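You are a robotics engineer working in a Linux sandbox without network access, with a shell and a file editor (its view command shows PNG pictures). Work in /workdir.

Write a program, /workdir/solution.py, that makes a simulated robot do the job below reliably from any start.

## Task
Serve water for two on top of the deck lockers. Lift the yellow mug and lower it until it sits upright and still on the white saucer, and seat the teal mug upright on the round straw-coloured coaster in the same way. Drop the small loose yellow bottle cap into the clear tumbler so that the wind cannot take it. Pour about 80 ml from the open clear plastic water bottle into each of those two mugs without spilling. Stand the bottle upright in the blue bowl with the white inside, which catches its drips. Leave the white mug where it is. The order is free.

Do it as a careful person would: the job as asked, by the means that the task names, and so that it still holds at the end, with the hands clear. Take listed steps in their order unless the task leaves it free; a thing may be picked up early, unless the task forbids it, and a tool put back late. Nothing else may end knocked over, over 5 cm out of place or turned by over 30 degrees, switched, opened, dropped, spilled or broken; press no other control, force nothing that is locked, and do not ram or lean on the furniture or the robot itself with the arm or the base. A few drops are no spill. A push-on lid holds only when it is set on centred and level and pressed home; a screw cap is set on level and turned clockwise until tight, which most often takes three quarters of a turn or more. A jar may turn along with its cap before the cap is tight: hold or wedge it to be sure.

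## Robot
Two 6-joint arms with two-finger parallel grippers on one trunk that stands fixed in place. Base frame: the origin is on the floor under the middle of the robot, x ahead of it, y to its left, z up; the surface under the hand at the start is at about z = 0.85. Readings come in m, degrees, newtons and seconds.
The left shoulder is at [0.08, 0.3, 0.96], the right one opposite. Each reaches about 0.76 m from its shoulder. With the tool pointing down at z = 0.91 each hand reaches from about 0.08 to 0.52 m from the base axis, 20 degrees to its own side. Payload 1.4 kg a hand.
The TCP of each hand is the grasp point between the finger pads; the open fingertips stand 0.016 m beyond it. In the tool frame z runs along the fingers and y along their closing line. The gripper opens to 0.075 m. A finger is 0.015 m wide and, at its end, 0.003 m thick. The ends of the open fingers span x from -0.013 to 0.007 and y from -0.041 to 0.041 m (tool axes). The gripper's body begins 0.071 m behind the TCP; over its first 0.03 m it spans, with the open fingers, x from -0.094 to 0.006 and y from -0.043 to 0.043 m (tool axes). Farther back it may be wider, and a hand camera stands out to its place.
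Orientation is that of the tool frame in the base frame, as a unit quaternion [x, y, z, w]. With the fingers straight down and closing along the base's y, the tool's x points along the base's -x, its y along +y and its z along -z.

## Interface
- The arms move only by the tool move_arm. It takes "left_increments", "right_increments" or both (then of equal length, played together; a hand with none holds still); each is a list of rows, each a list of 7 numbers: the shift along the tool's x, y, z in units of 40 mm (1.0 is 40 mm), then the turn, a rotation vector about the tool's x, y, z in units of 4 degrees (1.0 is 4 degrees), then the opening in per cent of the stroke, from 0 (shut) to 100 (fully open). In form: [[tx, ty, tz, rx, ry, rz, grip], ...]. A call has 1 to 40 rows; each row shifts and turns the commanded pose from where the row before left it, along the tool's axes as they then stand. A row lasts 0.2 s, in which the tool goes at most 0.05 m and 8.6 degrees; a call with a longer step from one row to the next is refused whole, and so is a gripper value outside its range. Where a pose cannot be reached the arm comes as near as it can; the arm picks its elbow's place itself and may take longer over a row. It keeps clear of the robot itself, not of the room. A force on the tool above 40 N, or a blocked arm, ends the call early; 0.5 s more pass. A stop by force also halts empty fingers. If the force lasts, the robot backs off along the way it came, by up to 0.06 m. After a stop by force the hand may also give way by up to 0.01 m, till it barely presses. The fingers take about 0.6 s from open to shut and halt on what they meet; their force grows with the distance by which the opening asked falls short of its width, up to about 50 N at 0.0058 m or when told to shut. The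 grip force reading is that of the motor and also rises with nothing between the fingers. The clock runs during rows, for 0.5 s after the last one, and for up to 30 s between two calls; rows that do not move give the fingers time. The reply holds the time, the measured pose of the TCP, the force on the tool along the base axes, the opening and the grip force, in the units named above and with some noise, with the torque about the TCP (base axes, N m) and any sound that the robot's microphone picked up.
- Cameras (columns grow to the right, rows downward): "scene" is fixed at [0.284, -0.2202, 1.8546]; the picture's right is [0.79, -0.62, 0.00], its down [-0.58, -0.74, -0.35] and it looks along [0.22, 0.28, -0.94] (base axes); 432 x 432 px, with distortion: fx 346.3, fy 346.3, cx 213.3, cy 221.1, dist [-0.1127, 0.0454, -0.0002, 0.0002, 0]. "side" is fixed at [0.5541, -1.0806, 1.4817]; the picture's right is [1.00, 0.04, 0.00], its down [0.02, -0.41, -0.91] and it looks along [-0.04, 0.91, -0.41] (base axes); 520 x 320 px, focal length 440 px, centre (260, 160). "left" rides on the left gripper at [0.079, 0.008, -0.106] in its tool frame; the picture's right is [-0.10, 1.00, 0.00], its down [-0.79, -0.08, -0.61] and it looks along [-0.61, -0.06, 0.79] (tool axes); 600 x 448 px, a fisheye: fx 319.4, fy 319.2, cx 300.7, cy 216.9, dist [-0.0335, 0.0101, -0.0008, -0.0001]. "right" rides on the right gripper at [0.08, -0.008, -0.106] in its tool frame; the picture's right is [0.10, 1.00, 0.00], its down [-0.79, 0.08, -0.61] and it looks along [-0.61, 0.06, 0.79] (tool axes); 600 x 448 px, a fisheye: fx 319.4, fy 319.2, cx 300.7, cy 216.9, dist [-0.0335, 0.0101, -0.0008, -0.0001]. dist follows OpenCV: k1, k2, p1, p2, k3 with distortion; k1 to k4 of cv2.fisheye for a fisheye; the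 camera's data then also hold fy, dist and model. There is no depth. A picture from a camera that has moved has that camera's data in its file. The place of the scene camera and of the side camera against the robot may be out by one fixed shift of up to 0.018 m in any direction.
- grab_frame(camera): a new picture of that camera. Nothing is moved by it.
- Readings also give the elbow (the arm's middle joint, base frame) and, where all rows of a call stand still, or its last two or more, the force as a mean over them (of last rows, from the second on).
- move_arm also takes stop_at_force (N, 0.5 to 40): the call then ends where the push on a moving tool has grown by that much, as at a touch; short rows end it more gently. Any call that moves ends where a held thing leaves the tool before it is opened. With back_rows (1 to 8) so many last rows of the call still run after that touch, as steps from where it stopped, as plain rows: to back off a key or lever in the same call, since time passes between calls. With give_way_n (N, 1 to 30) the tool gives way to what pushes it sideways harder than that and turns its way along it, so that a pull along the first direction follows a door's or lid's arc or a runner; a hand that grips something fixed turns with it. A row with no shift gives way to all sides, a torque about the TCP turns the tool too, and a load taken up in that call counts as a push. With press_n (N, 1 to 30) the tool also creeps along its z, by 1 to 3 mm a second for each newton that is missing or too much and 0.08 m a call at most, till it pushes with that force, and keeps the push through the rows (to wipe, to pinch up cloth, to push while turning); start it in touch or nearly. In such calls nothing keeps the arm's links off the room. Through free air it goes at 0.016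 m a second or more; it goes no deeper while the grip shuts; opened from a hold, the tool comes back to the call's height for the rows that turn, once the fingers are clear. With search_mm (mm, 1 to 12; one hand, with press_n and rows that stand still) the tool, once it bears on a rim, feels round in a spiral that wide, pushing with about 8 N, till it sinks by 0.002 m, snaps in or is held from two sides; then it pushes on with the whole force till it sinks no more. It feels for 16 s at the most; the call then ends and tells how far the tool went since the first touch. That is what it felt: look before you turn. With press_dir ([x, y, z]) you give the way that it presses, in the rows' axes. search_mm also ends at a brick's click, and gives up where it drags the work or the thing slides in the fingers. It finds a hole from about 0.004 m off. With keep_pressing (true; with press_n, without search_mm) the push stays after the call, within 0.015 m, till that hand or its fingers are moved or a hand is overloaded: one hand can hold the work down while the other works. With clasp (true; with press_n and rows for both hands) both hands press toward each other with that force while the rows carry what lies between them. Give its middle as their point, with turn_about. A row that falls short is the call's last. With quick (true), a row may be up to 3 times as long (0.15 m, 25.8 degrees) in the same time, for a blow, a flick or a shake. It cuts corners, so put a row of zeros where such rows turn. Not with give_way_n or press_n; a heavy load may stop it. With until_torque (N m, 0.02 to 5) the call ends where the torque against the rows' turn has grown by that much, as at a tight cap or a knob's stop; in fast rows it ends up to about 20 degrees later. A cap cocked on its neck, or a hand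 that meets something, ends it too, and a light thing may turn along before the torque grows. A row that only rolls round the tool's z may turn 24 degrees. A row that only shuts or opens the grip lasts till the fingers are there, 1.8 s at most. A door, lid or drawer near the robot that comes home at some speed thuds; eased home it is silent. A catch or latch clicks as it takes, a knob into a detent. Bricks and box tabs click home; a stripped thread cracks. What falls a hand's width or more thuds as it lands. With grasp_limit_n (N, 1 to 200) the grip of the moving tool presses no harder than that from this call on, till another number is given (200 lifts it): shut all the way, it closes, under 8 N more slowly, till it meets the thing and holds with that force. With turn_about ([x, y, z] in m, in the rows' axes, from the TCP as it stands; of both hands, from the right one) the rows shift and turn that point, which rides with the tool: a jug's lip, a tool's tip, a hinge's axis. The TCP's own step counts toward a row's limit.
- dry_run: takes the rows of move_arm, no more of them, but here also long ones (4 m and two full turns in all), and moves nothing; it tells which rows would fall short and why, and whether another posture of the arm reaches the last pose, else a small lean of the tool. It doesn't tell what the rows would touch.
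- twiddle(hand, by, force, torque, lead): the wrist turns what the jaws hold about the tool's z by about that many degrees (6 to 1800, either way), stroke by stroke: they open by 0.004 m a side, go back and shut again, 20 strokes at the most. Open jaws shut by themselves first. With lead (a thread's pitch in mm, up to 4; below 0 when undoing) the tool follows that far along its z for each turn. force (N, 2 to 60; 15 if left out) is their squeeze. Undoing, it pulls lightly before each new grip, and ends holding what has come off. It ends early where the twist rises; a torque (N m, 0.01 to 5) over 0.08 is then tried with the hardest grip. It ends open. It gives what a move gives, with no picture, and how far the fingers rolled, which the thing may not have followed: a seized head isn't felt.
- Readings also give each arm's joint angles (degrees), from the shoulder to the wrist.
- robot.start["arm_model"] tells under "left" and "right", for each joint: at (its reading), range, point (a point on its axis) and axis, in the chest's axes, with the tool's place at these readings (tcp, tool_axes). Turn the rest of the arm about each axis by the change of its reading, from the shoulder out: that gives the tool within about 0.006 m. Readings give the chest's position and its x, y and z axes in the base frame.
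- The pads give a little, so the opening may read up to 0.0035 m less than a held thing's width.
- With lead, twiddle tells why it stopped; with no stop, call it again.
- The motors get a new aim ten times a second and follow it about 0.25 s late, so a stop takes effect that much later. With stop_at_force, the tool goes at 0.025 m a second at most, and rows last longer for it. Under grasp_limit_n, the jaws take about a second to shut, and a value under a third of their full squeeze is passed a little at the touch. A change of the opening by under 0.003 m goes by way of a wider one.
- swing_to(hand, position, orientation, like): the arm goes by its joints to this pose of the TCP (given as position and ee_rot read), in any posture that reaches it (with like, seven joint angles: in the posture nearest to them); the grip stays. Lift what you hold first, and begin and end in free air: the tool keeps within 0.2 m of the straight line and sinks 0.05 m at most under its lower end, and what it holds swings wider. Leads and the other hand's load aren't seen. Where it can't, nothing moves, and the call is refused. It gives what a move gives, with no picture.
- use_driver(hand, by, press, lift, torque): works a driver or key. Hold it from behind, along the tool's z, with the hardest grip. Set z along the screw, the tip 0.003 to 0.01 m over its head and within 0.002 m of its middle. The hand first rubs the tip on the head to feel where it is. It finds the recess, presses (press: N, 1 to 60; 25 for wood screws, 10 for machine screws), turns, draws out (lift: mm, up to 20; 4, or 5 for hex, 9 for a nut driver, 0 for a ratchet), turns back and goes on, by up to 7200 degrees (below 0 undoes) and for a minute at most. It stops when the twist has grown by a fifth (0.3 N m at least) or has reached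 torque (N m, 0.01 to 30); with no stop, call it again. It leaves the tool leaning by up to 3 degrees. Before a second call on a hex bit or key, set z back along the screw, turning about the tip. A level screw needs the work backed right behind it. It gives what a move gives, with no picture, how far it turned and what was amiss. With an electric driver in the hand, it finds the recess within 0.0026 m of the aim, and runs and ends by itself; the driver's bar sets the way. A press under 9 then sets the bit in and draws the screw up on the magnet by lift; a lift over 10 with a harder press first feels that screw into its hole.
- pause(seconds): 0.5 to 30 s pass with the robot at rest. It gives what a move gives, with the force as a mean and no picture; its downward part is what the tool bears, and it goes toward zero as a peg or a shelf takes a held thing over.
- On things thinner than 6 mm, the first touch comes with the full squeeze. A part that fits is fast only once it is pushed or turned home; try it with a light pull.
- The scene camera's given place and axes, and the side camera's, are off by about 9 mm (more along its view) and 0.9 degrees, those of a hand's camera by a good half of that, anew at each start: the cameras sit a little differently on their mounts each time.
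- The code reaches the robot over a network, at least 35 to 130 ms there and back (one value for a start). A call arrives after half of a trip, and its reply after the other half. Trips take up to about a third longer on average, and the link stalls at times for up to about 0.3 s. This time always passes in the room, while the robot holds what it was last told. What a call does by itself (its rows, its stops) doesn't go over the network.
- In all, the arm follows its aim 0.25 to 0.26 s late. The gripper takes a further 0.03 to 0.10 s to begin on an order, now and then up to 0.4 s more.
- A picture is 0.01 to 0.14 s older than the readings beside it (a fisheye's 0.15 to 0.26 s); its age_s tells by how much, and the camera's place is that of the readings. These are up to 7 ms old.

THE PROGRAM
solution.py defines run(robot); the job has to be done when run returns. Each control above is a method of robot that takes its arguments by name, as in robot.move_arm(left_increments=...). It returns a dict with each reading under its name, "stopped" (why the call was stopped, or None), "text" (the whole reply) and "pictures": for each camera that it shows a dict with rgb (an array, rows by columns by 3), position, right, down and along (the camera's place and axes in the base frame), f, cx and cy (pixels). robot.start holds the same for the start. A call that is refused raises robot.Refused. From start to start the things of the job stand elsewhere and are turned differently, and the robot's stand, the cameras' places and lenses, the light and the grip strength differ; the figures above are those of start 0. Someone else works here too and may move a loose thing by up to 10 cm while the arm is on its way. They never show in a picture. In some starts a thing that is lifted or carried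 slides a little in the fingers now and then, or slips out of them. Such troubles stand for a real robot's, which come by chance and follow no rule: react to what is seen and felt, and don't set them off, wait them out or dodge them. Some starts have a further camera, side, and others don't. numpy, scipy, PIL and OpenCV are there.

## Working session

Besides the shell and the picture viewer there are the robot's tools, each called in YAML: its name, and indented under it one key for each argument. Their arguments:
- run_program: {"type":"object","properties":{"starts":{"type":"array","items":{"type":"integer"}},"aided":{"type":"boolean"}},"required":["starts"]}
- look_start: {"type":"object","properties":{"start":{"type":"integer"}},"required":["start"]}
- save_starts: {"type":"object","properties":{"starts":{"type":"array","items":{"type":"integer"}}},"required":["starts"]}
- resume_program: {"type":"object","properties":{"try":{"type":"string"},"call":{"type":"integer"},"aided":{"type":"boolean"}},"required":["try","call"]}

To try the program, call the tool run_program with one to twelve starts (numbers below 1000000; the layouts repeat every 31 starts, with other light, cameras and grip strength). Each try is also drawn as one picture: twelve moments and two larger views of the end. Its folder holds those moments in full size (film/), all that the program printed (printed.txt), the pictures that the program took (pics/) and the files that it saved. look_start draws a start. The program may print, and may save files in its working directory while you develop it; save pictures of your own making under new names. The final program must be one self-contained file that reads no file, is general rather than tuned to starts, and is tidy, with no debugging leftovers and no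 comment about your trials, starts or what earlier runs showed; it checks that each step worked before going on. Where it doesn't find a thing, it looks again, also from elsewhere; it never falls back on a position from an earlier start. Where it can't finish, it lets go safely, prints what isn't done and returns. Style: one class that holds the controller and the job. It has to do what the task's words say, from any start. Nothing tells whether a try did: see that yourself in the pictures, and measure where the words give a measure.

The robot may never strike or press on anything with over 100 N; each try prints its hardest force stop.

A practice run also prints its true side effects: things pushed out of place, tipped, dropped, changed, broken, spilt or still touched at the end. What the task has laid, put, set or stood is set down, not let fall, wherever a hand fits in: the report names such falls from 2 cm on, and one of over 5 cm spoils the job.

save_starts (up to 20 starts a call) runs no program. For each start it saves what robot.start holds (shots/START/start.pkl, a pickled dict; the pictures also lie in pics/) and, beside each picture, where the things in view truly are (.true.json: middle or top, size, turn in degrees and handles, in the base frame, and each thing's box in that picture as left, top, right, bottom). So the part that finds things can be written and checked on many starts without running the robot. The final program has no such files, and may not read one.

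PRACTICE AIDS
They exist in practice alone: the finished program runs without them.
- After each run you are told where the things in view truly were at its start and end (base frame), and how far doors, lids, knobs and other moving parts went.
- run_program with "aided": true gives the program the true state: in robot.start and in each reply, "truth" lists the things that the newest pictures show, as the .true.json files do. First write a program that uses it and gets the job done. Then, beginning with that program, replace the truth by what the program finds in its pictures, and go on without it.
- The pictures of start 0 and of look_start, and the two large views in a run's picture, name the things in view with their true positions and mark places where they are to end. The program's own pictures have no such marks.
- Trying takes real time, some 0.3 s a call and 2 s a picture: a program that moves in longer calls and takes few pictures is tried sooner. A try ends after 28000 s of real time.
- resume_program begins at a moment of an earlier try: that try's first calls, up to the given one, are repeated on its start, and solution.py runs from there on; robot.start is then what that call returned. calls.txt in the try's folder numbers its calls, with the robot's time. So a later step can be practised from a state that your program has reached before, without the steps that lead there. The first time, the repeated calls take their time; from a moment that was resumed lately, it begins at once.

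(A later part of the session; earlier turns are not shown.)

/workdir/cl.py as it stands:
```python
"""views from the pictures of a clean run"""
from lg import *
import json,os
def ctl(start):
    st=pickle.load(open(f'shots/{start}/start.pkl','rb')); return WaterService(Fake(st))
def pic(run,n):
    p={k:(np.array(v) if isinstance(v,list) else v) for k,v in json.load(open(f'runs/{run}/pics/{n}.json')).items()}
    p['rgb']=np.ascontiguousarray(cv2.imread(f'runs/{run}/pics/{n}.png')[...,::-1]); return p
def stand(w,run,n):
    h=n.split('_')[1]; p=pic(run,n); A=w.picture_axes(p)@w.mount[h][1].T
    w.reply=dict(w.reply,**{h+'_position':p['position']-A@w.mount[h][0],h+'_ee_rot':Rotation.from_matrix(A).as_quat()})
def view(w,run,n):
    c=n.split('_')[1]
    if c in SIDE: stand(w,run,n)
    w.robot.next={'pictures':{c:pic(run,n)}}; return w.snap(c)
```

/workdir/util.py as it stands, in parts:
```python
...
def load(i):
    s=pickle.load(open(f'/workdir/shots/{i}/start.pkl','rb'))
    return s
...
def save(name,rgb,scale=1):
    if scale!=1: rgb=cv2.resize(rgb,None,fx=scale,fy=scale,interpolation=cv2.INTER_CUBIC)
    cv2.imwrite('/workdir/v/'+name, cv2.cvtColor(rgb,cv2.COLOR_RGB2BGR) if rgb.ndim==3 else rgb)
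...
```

```bash
cd /workdir && md5sum solution.py && ls runs | grep ^032 && cat ds2.py | head -80 && ls runs/032_start1034 runs/032_start1034/film
```

```text
10358a3750dd1edf76b382f74c8af61b  solution.py
032_start1028
032_start1029
032_start1030
032_start1031
032_start1032
032_start1033
032_start1034
032_start1044
032_start1048
032_start1049
032_start1055
032_start1056
from cl import *
def colours(w,v,name):
    v=dict(v); sl=w.slot[name]; b=(w.state.copy(),w.covariance.copy()); w.covariance[sl,sl]+=0.004**2*np.eye(3); w.fit([v],[name],b[0]); f=w.foot(name); w.state,w.covariance=b
    away=np.arctan2(*(f-v['eye'])[1::-1])+np.linspace(-45,45,31)*DEG
    P=f+MUG_BORE*w.heading(away)[:,None]+LEVELS[:,None]*UP; rays=v['eye']-P; c=P+rays*(0.088-LEVELS[:,None])/rays[...,2:]-f
    C=np.log(w.sample(cv2.GaussianBlur(v['image'],(0,0),0.8),w.project(v,P),0)+4)
    C[np.hypot(c[...,0],c[...,1])>=MUG_BORE-0.002]=np.nan
    return C,crop(w,v,f+0.055*UP,0.05,160)
out={}
for run in sys.argv[2:]:
    N=sorted(f[:-4] for f in os.listdir(f'runs/{run}/pics') if f.endswith('_left.png')); groups=[]; last=None
    for n in N:
        p=np.array(json.load(open(f'runs/{run}/pics/{n}.json'))['position'])
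        if last is not None and np.linalg.norm(p-last)<0.002: groups[-1].append(n)
        else: groups.append([n])
        last=p
    for g in groups:
        if len(g)<5 or sum(os.path.exists(f'runs/{run}/pics/{int(n[:3])+1:03d}_right.png') for n in g)<3: continue
        w=ctl(1025); v=view(w,run,g[2]); cands=[]
        if (run[-4:],g[0][:3]) not in [tuple(x.split()) for x in '1005 220,1006 188,1016 221,1017 233,1019 225,1027 193,1012 231,1020 245,1021 222,1023 213,1027 121'.split(',')] and run[-4:]!='1018': continue
        for name,dz in product(MUGS[:2],(-0.008,0,0.008,0.016,0.024)):
            w.resting=lambda n,F:np.array(F)*[1,1,0]+(TOP+dz)*UP
            f,s=w.search(name,[v],np.r_[v['eye'][:2],TOP],(0.17,0.17)); d=v['eye']-f-0.07*UP; e=np.degrees(np.arctan2(d[2],np.hypot(*d[:2])))
            cands.append((s-0.02*abs(e-56)-(not 40<w.project(v,f+0.07*UP)[1]<170),name,f))
        s,name,f=max(cands,key=lambda c:c[0])
        if s<0.15: print('skip',run,g[0],s); continue
        w.put(name,f,0.01); w.covariance[w.slot[name],w.slot[name]]+=np.diag([0,0,0.005**2]); seq=[]
        for n in g[2:]:
            v=view(w,run,n); w.absorb(v)
            if not seq: w.absorb(v)
            seq.append((n,)+colours(w,v,name))
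        out[run,g[0],name]=seq
pickle.dump(out,open(sys.argv[1],'wb')); print(len(out))
runs/032_start1034:
calls.txt
film
film.png
pics
printed.txt
solution.py

runs/032_start1034/film:
00_0s.png
01_39s.png
02_76s.png
03_113s.png
04_161s.png
05_198s.png
06_317s.png
07_389s.png
08_438s.png
09_468s.png
10_490s.png
11_517s.png
```

```bash
cd /workdir && sed "/if (run\[-4:\],g\[0\]\[:3\]) not in/d" ds2.py > ds3.py && nproc && ( i=0; for r in $(ls runs | grep ^032); do OMP_NUM_THREADS=1 timeout 280 python ds3.py ds3_$r.pkl $r > ds3_$r.log 2>&1 & i=$((i+1)); if (( i % 4 == 0 )); then wait; fi; done; wait ); tail -n 3 ds3_032*.log; grep -n "def grid" -A8 cl.py; grep -n "def save" -A4 cl.py
```

```text
2
==> ds3_032_start1028.log <==
2

==> ds3_032_start1029.log <==
2

==> ds3_032_start1030.log <==
2

==> ds3_032_start1031.log <==
2

==> ds3_032_start1032.log <==
2

==> ds3_032_start1033.log <==
2

==> ds3_032_start1034.log <==
2

==> ds3_032_start1044.log <==
2

==> ds3_032_start1048.log <==
2

==> ds3_032_start1049.log <==
2

==> ds3_032_start1055.log <==
2

==> ds3_032_start1056.log <==
2
```

View /workdir/runs/032_start1034/film.png

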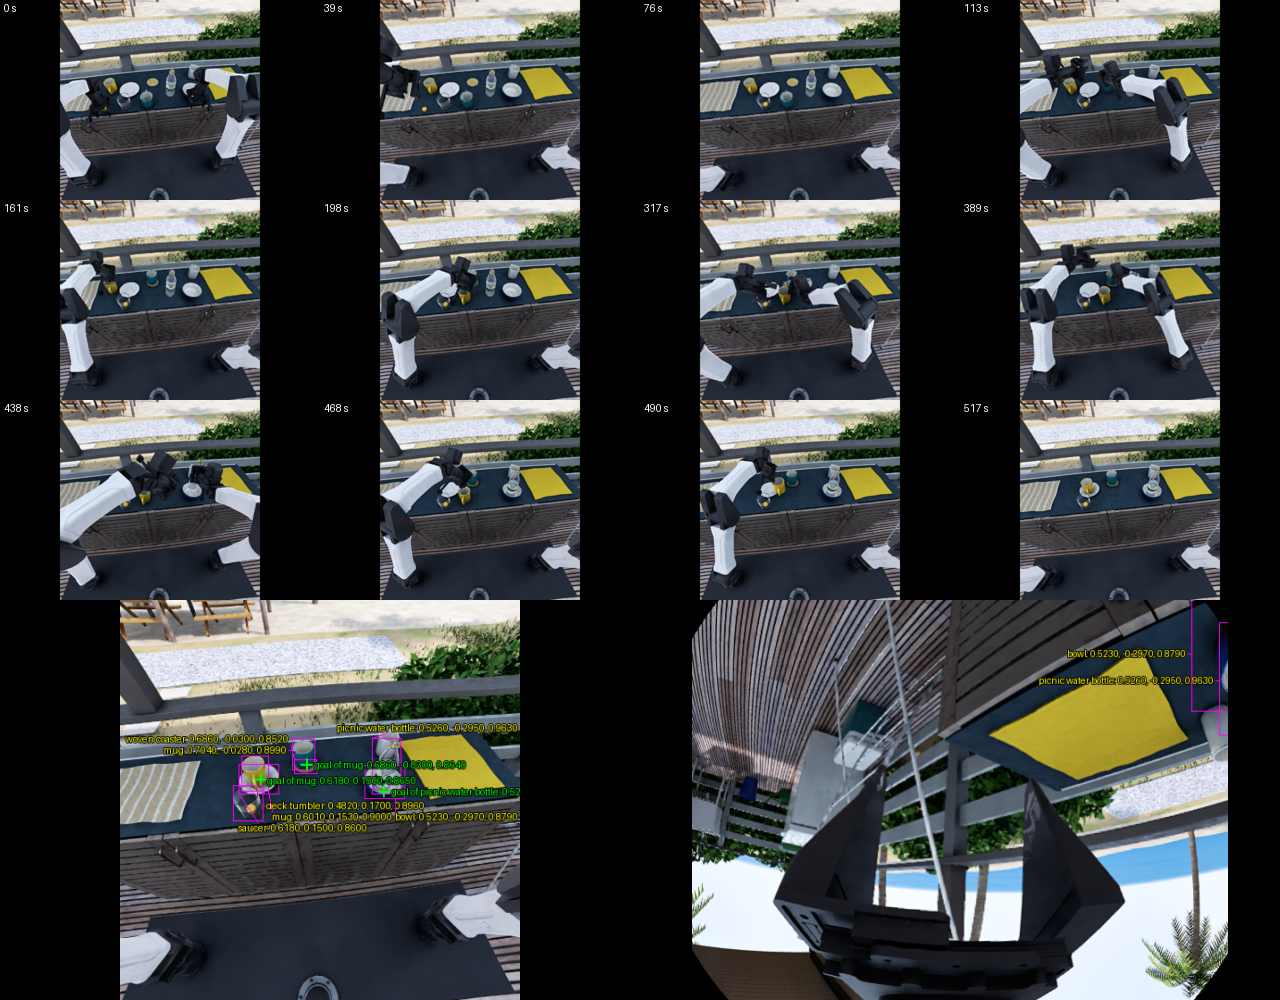

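```bash
cd /workdir && cat > fin.py <<'E'
import pickle,glob,cv2,numpy as np,os
from PIL import Image
T=[]
for f in sorted(glob.glob('ds3_032*.pkl')):
    D=pickle.load(open(f,'rb'))
    for k,seq in D.items():
        im=np.ascontiguousarray(cv2.resize(np.clip(seq[-1][2],0,255).astype(np.uint8),(250,250),interpolation=cv2.INTER_CUBIC))
        cv2.putText(im,f'{k[0][-4:]} {k[2][:6]} {seq[-1][0][:3]}',(3,14),0,0.5,(255,0,0),1)
        T.append(im)
Image.fromarray(np.vstack([np.hstack(T[i:i+6]) for i in range(0,24,6)])).save('v/fin_water.png')
T=[]
for r in sorted(glob.glob('runs/032_*')):
    im=np.array(Image.open(sorted(glob.glob(r+'/film/*'))[-1]).convert('RGB'))
    print(r,im.shape)
    s=min(480/im.shape[1],432/im.shape[0]); im=cv2.resize(im,None,fx=s,fy=s,interpolation=cv2.INTER_AREA)
    c=np.zeros((432,480,3),np.uint8); c[:im.shape[0],:im.shape[1]]=im[:432,:480]
    cv2.putText(c,r[-4:],(3,18),0,0.7,(255,0,0),2); T.append(c)
Image.fromarray(np.vstack([np.hstack(T[i:i+3]) for i in range(0,6,3)])).save('v/fin_end1.png')
Image.fromarray(np.vstack([np.hstack(T[i:i+3]) for i in range(6,12,3)])).save('v/fin_end2.png')
E
python fin.py; for r in runs/032_*; do echo "== $r"; cat $r/printed.txt | cut -c1-200; done
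```

```text
runs/032_start1028 (400, 640, 3)
runs/032_start1029 (400, 640, 3)
runs/032_start1030 (400, 640, 3)
runs/032_start1031 (400, 640, 3)
runs/032_start1032 (400, 640, 3)
runs/032_start1033 (400, 640, 3)
runs/032_start1034 (400, 640, 3)
runs/032_start1044 (400, 640, 3)
runs/032_start1048 (400, 640, 3)
runs/032_start1049 (400, 640, 3)
runs/032_start1055 (400, 640, 3)
runs/032_start1056 (400, 640, 3)
== runs/032_start1028
Water is served: 79 ml in the teal mug and 86 ml in the yellow mug.
== runs/032_start1029
99 s: the left arm stopped: the yellow mug has slipped out
Water is served: 78 ml in the teal mug and 79 ml in the yellow mug.
== runs/032_start1030
Water is served: 77 ml in the teal mug and 86 ml in the yellow mug.
== runs/032_start1031
Water is served: 77 ml in the teal mug and 84 ml in the yellow mug.
== runs/032_start1032
327 s: the bottle does not reach the yellow mug
466 s: no grasp suits the teal mug
486 s: no grasp suits the teal mug
501 s: no grasp suits the teal mug
573 s: no grasp suits the teal mug
581 s: no grasp suits the teal mug
597 s: no grasp suits the teal mug
620 s: no grasp suits the teal mug
686 s: the right hand does not come to rest
Water is served: 81 ml in the teal mug and 86 ml in the yellow mug.
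== runs/032_start1033
Water is served: 77 ml in the teal mug and 79 ml in the yellow mug.
== runs/032_start1034
Water is served: 81 ml in the teal mug and 78 ml in the yellow mug.
== runs/032_start1044
71 s: there is no place to fill the yellow mug
86 s: there is no place to fill the yellow mug
104 s: there is no place to fill the yellow mug
Water is served: 80 ml in the teal mug and 81 ml in the yellow mug.
== runs/032_start1048
Water is served: 81 ml in the teal mug and 78 ml in the yellow mug.
== runs/032_start1049
Water is served: 79 ml in the teal mug and 83 ml in the yellow mug.
== runs/032_start1055
500 s: the left hand does not come to rest
Water is served: 82 ml in the teal mug and 83 ml in the yellow mug.
== runs/032_start1056
425 s: the bottle does not show where it was let go
Water is served: 79 ml in the teal mug and 77 ml in the yellow mug.
```

View /workdir/v/fin_water.png

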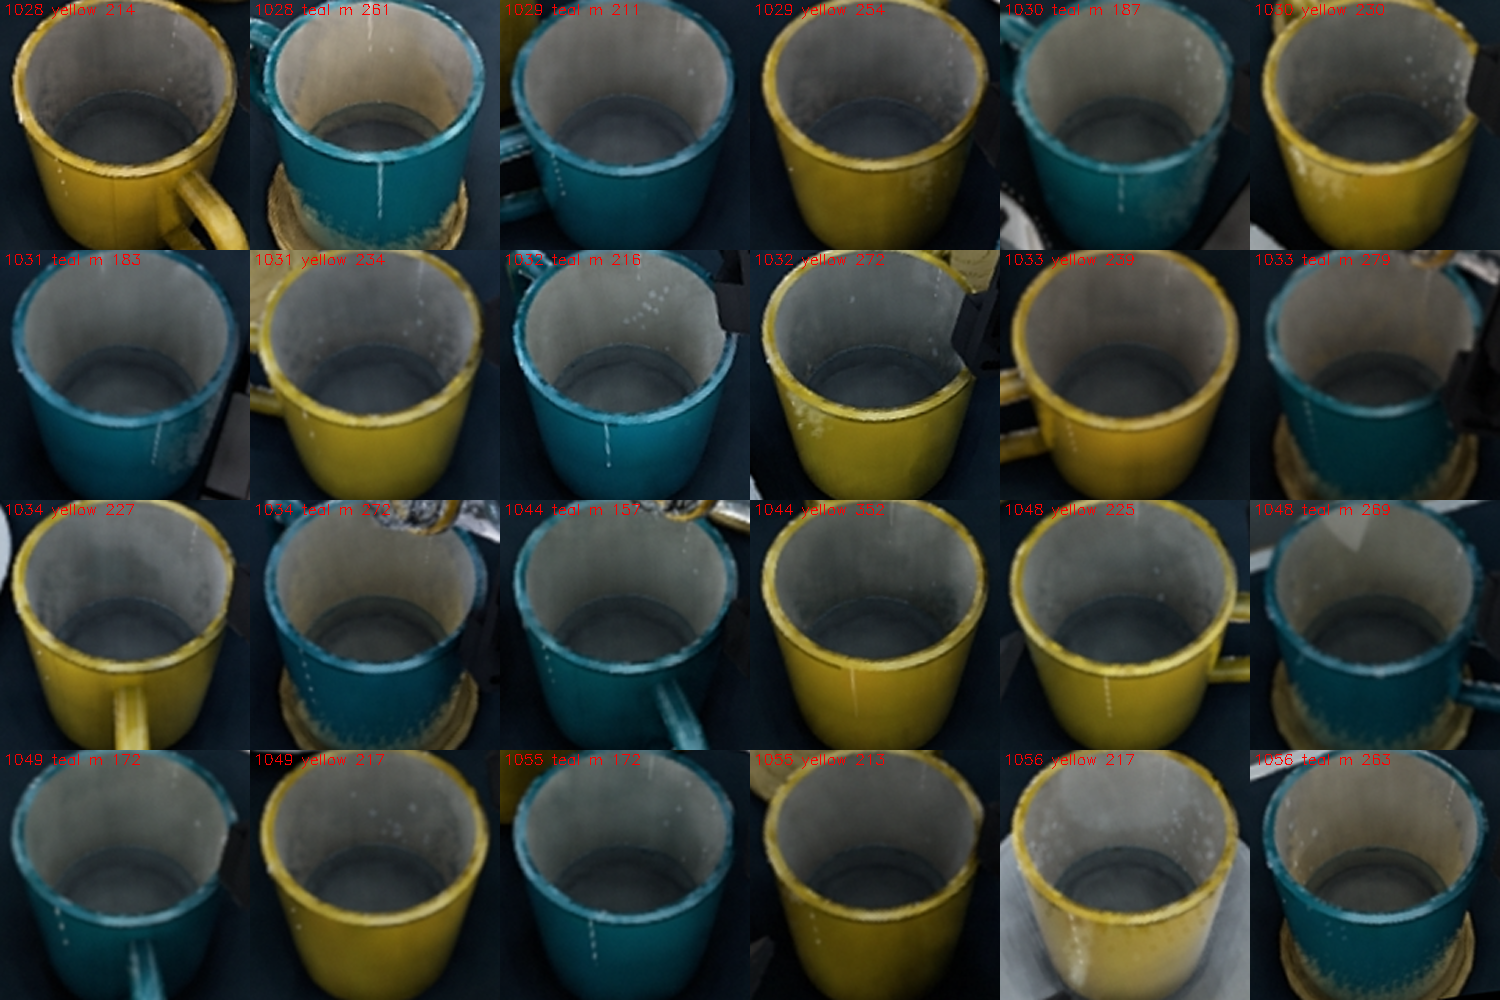

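View /workdir/v/fin_end1.png

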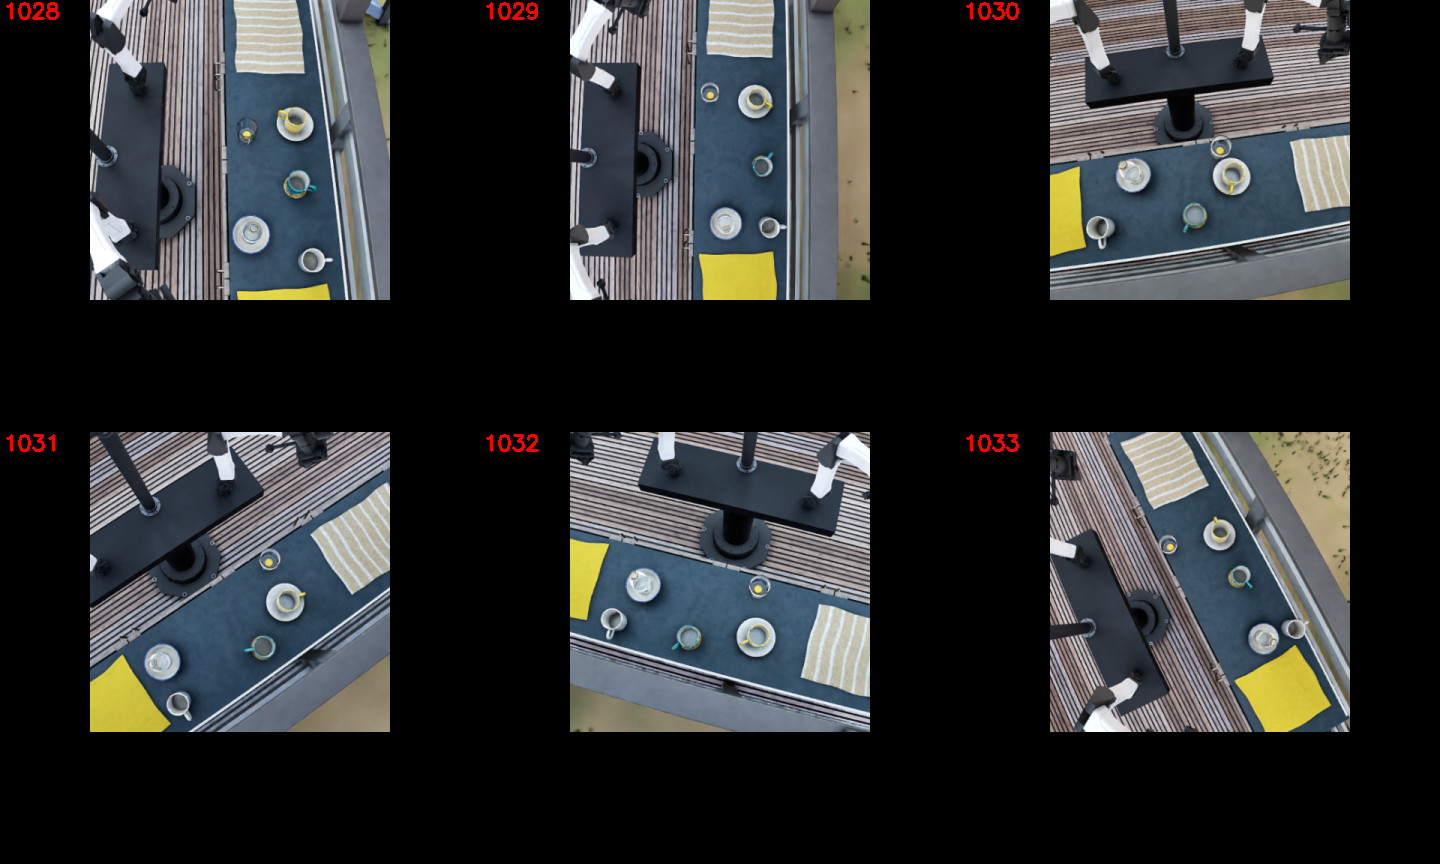

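View /workdir/v/fin_end2.png

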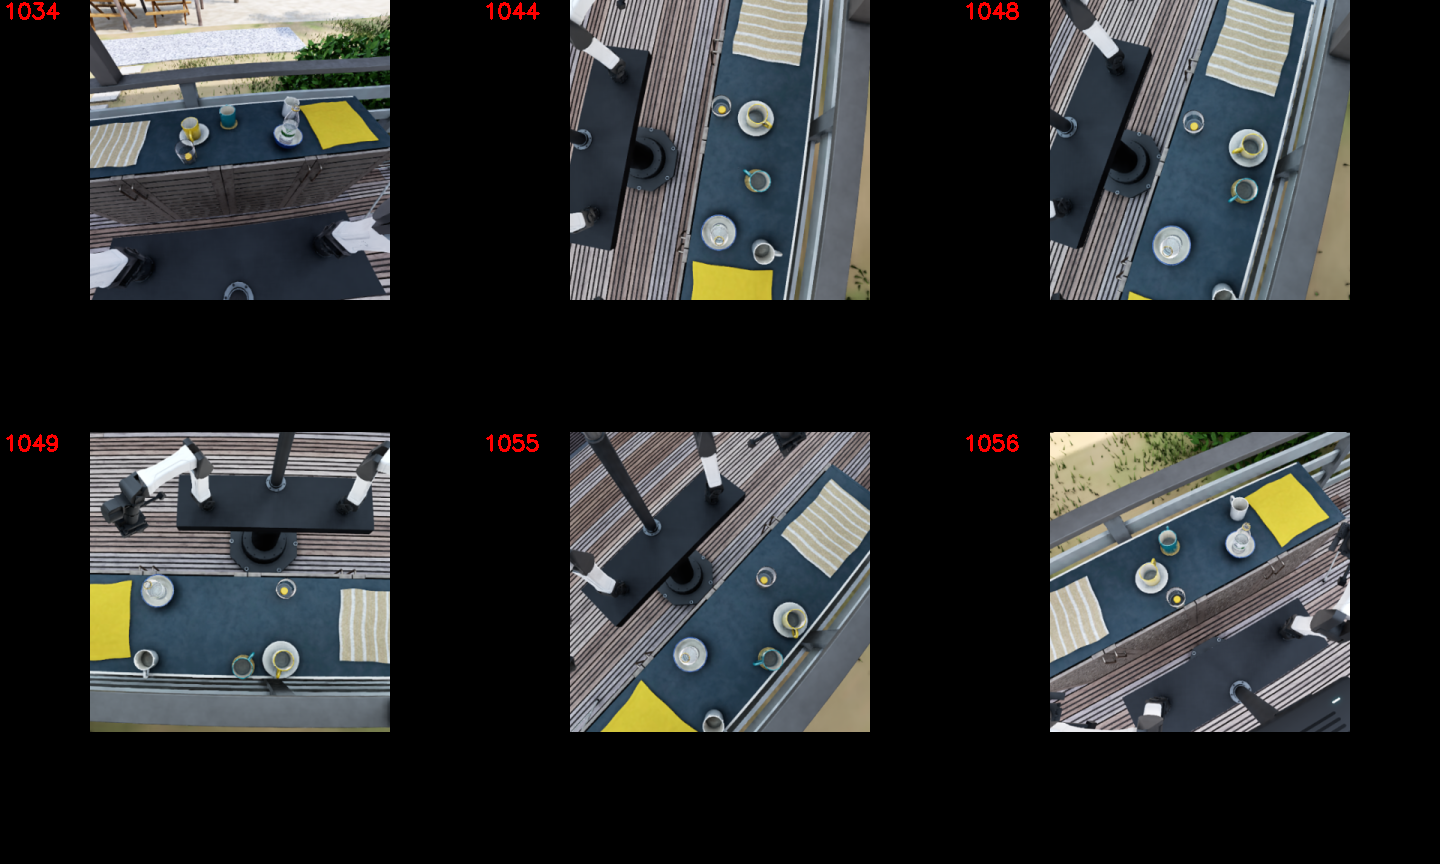

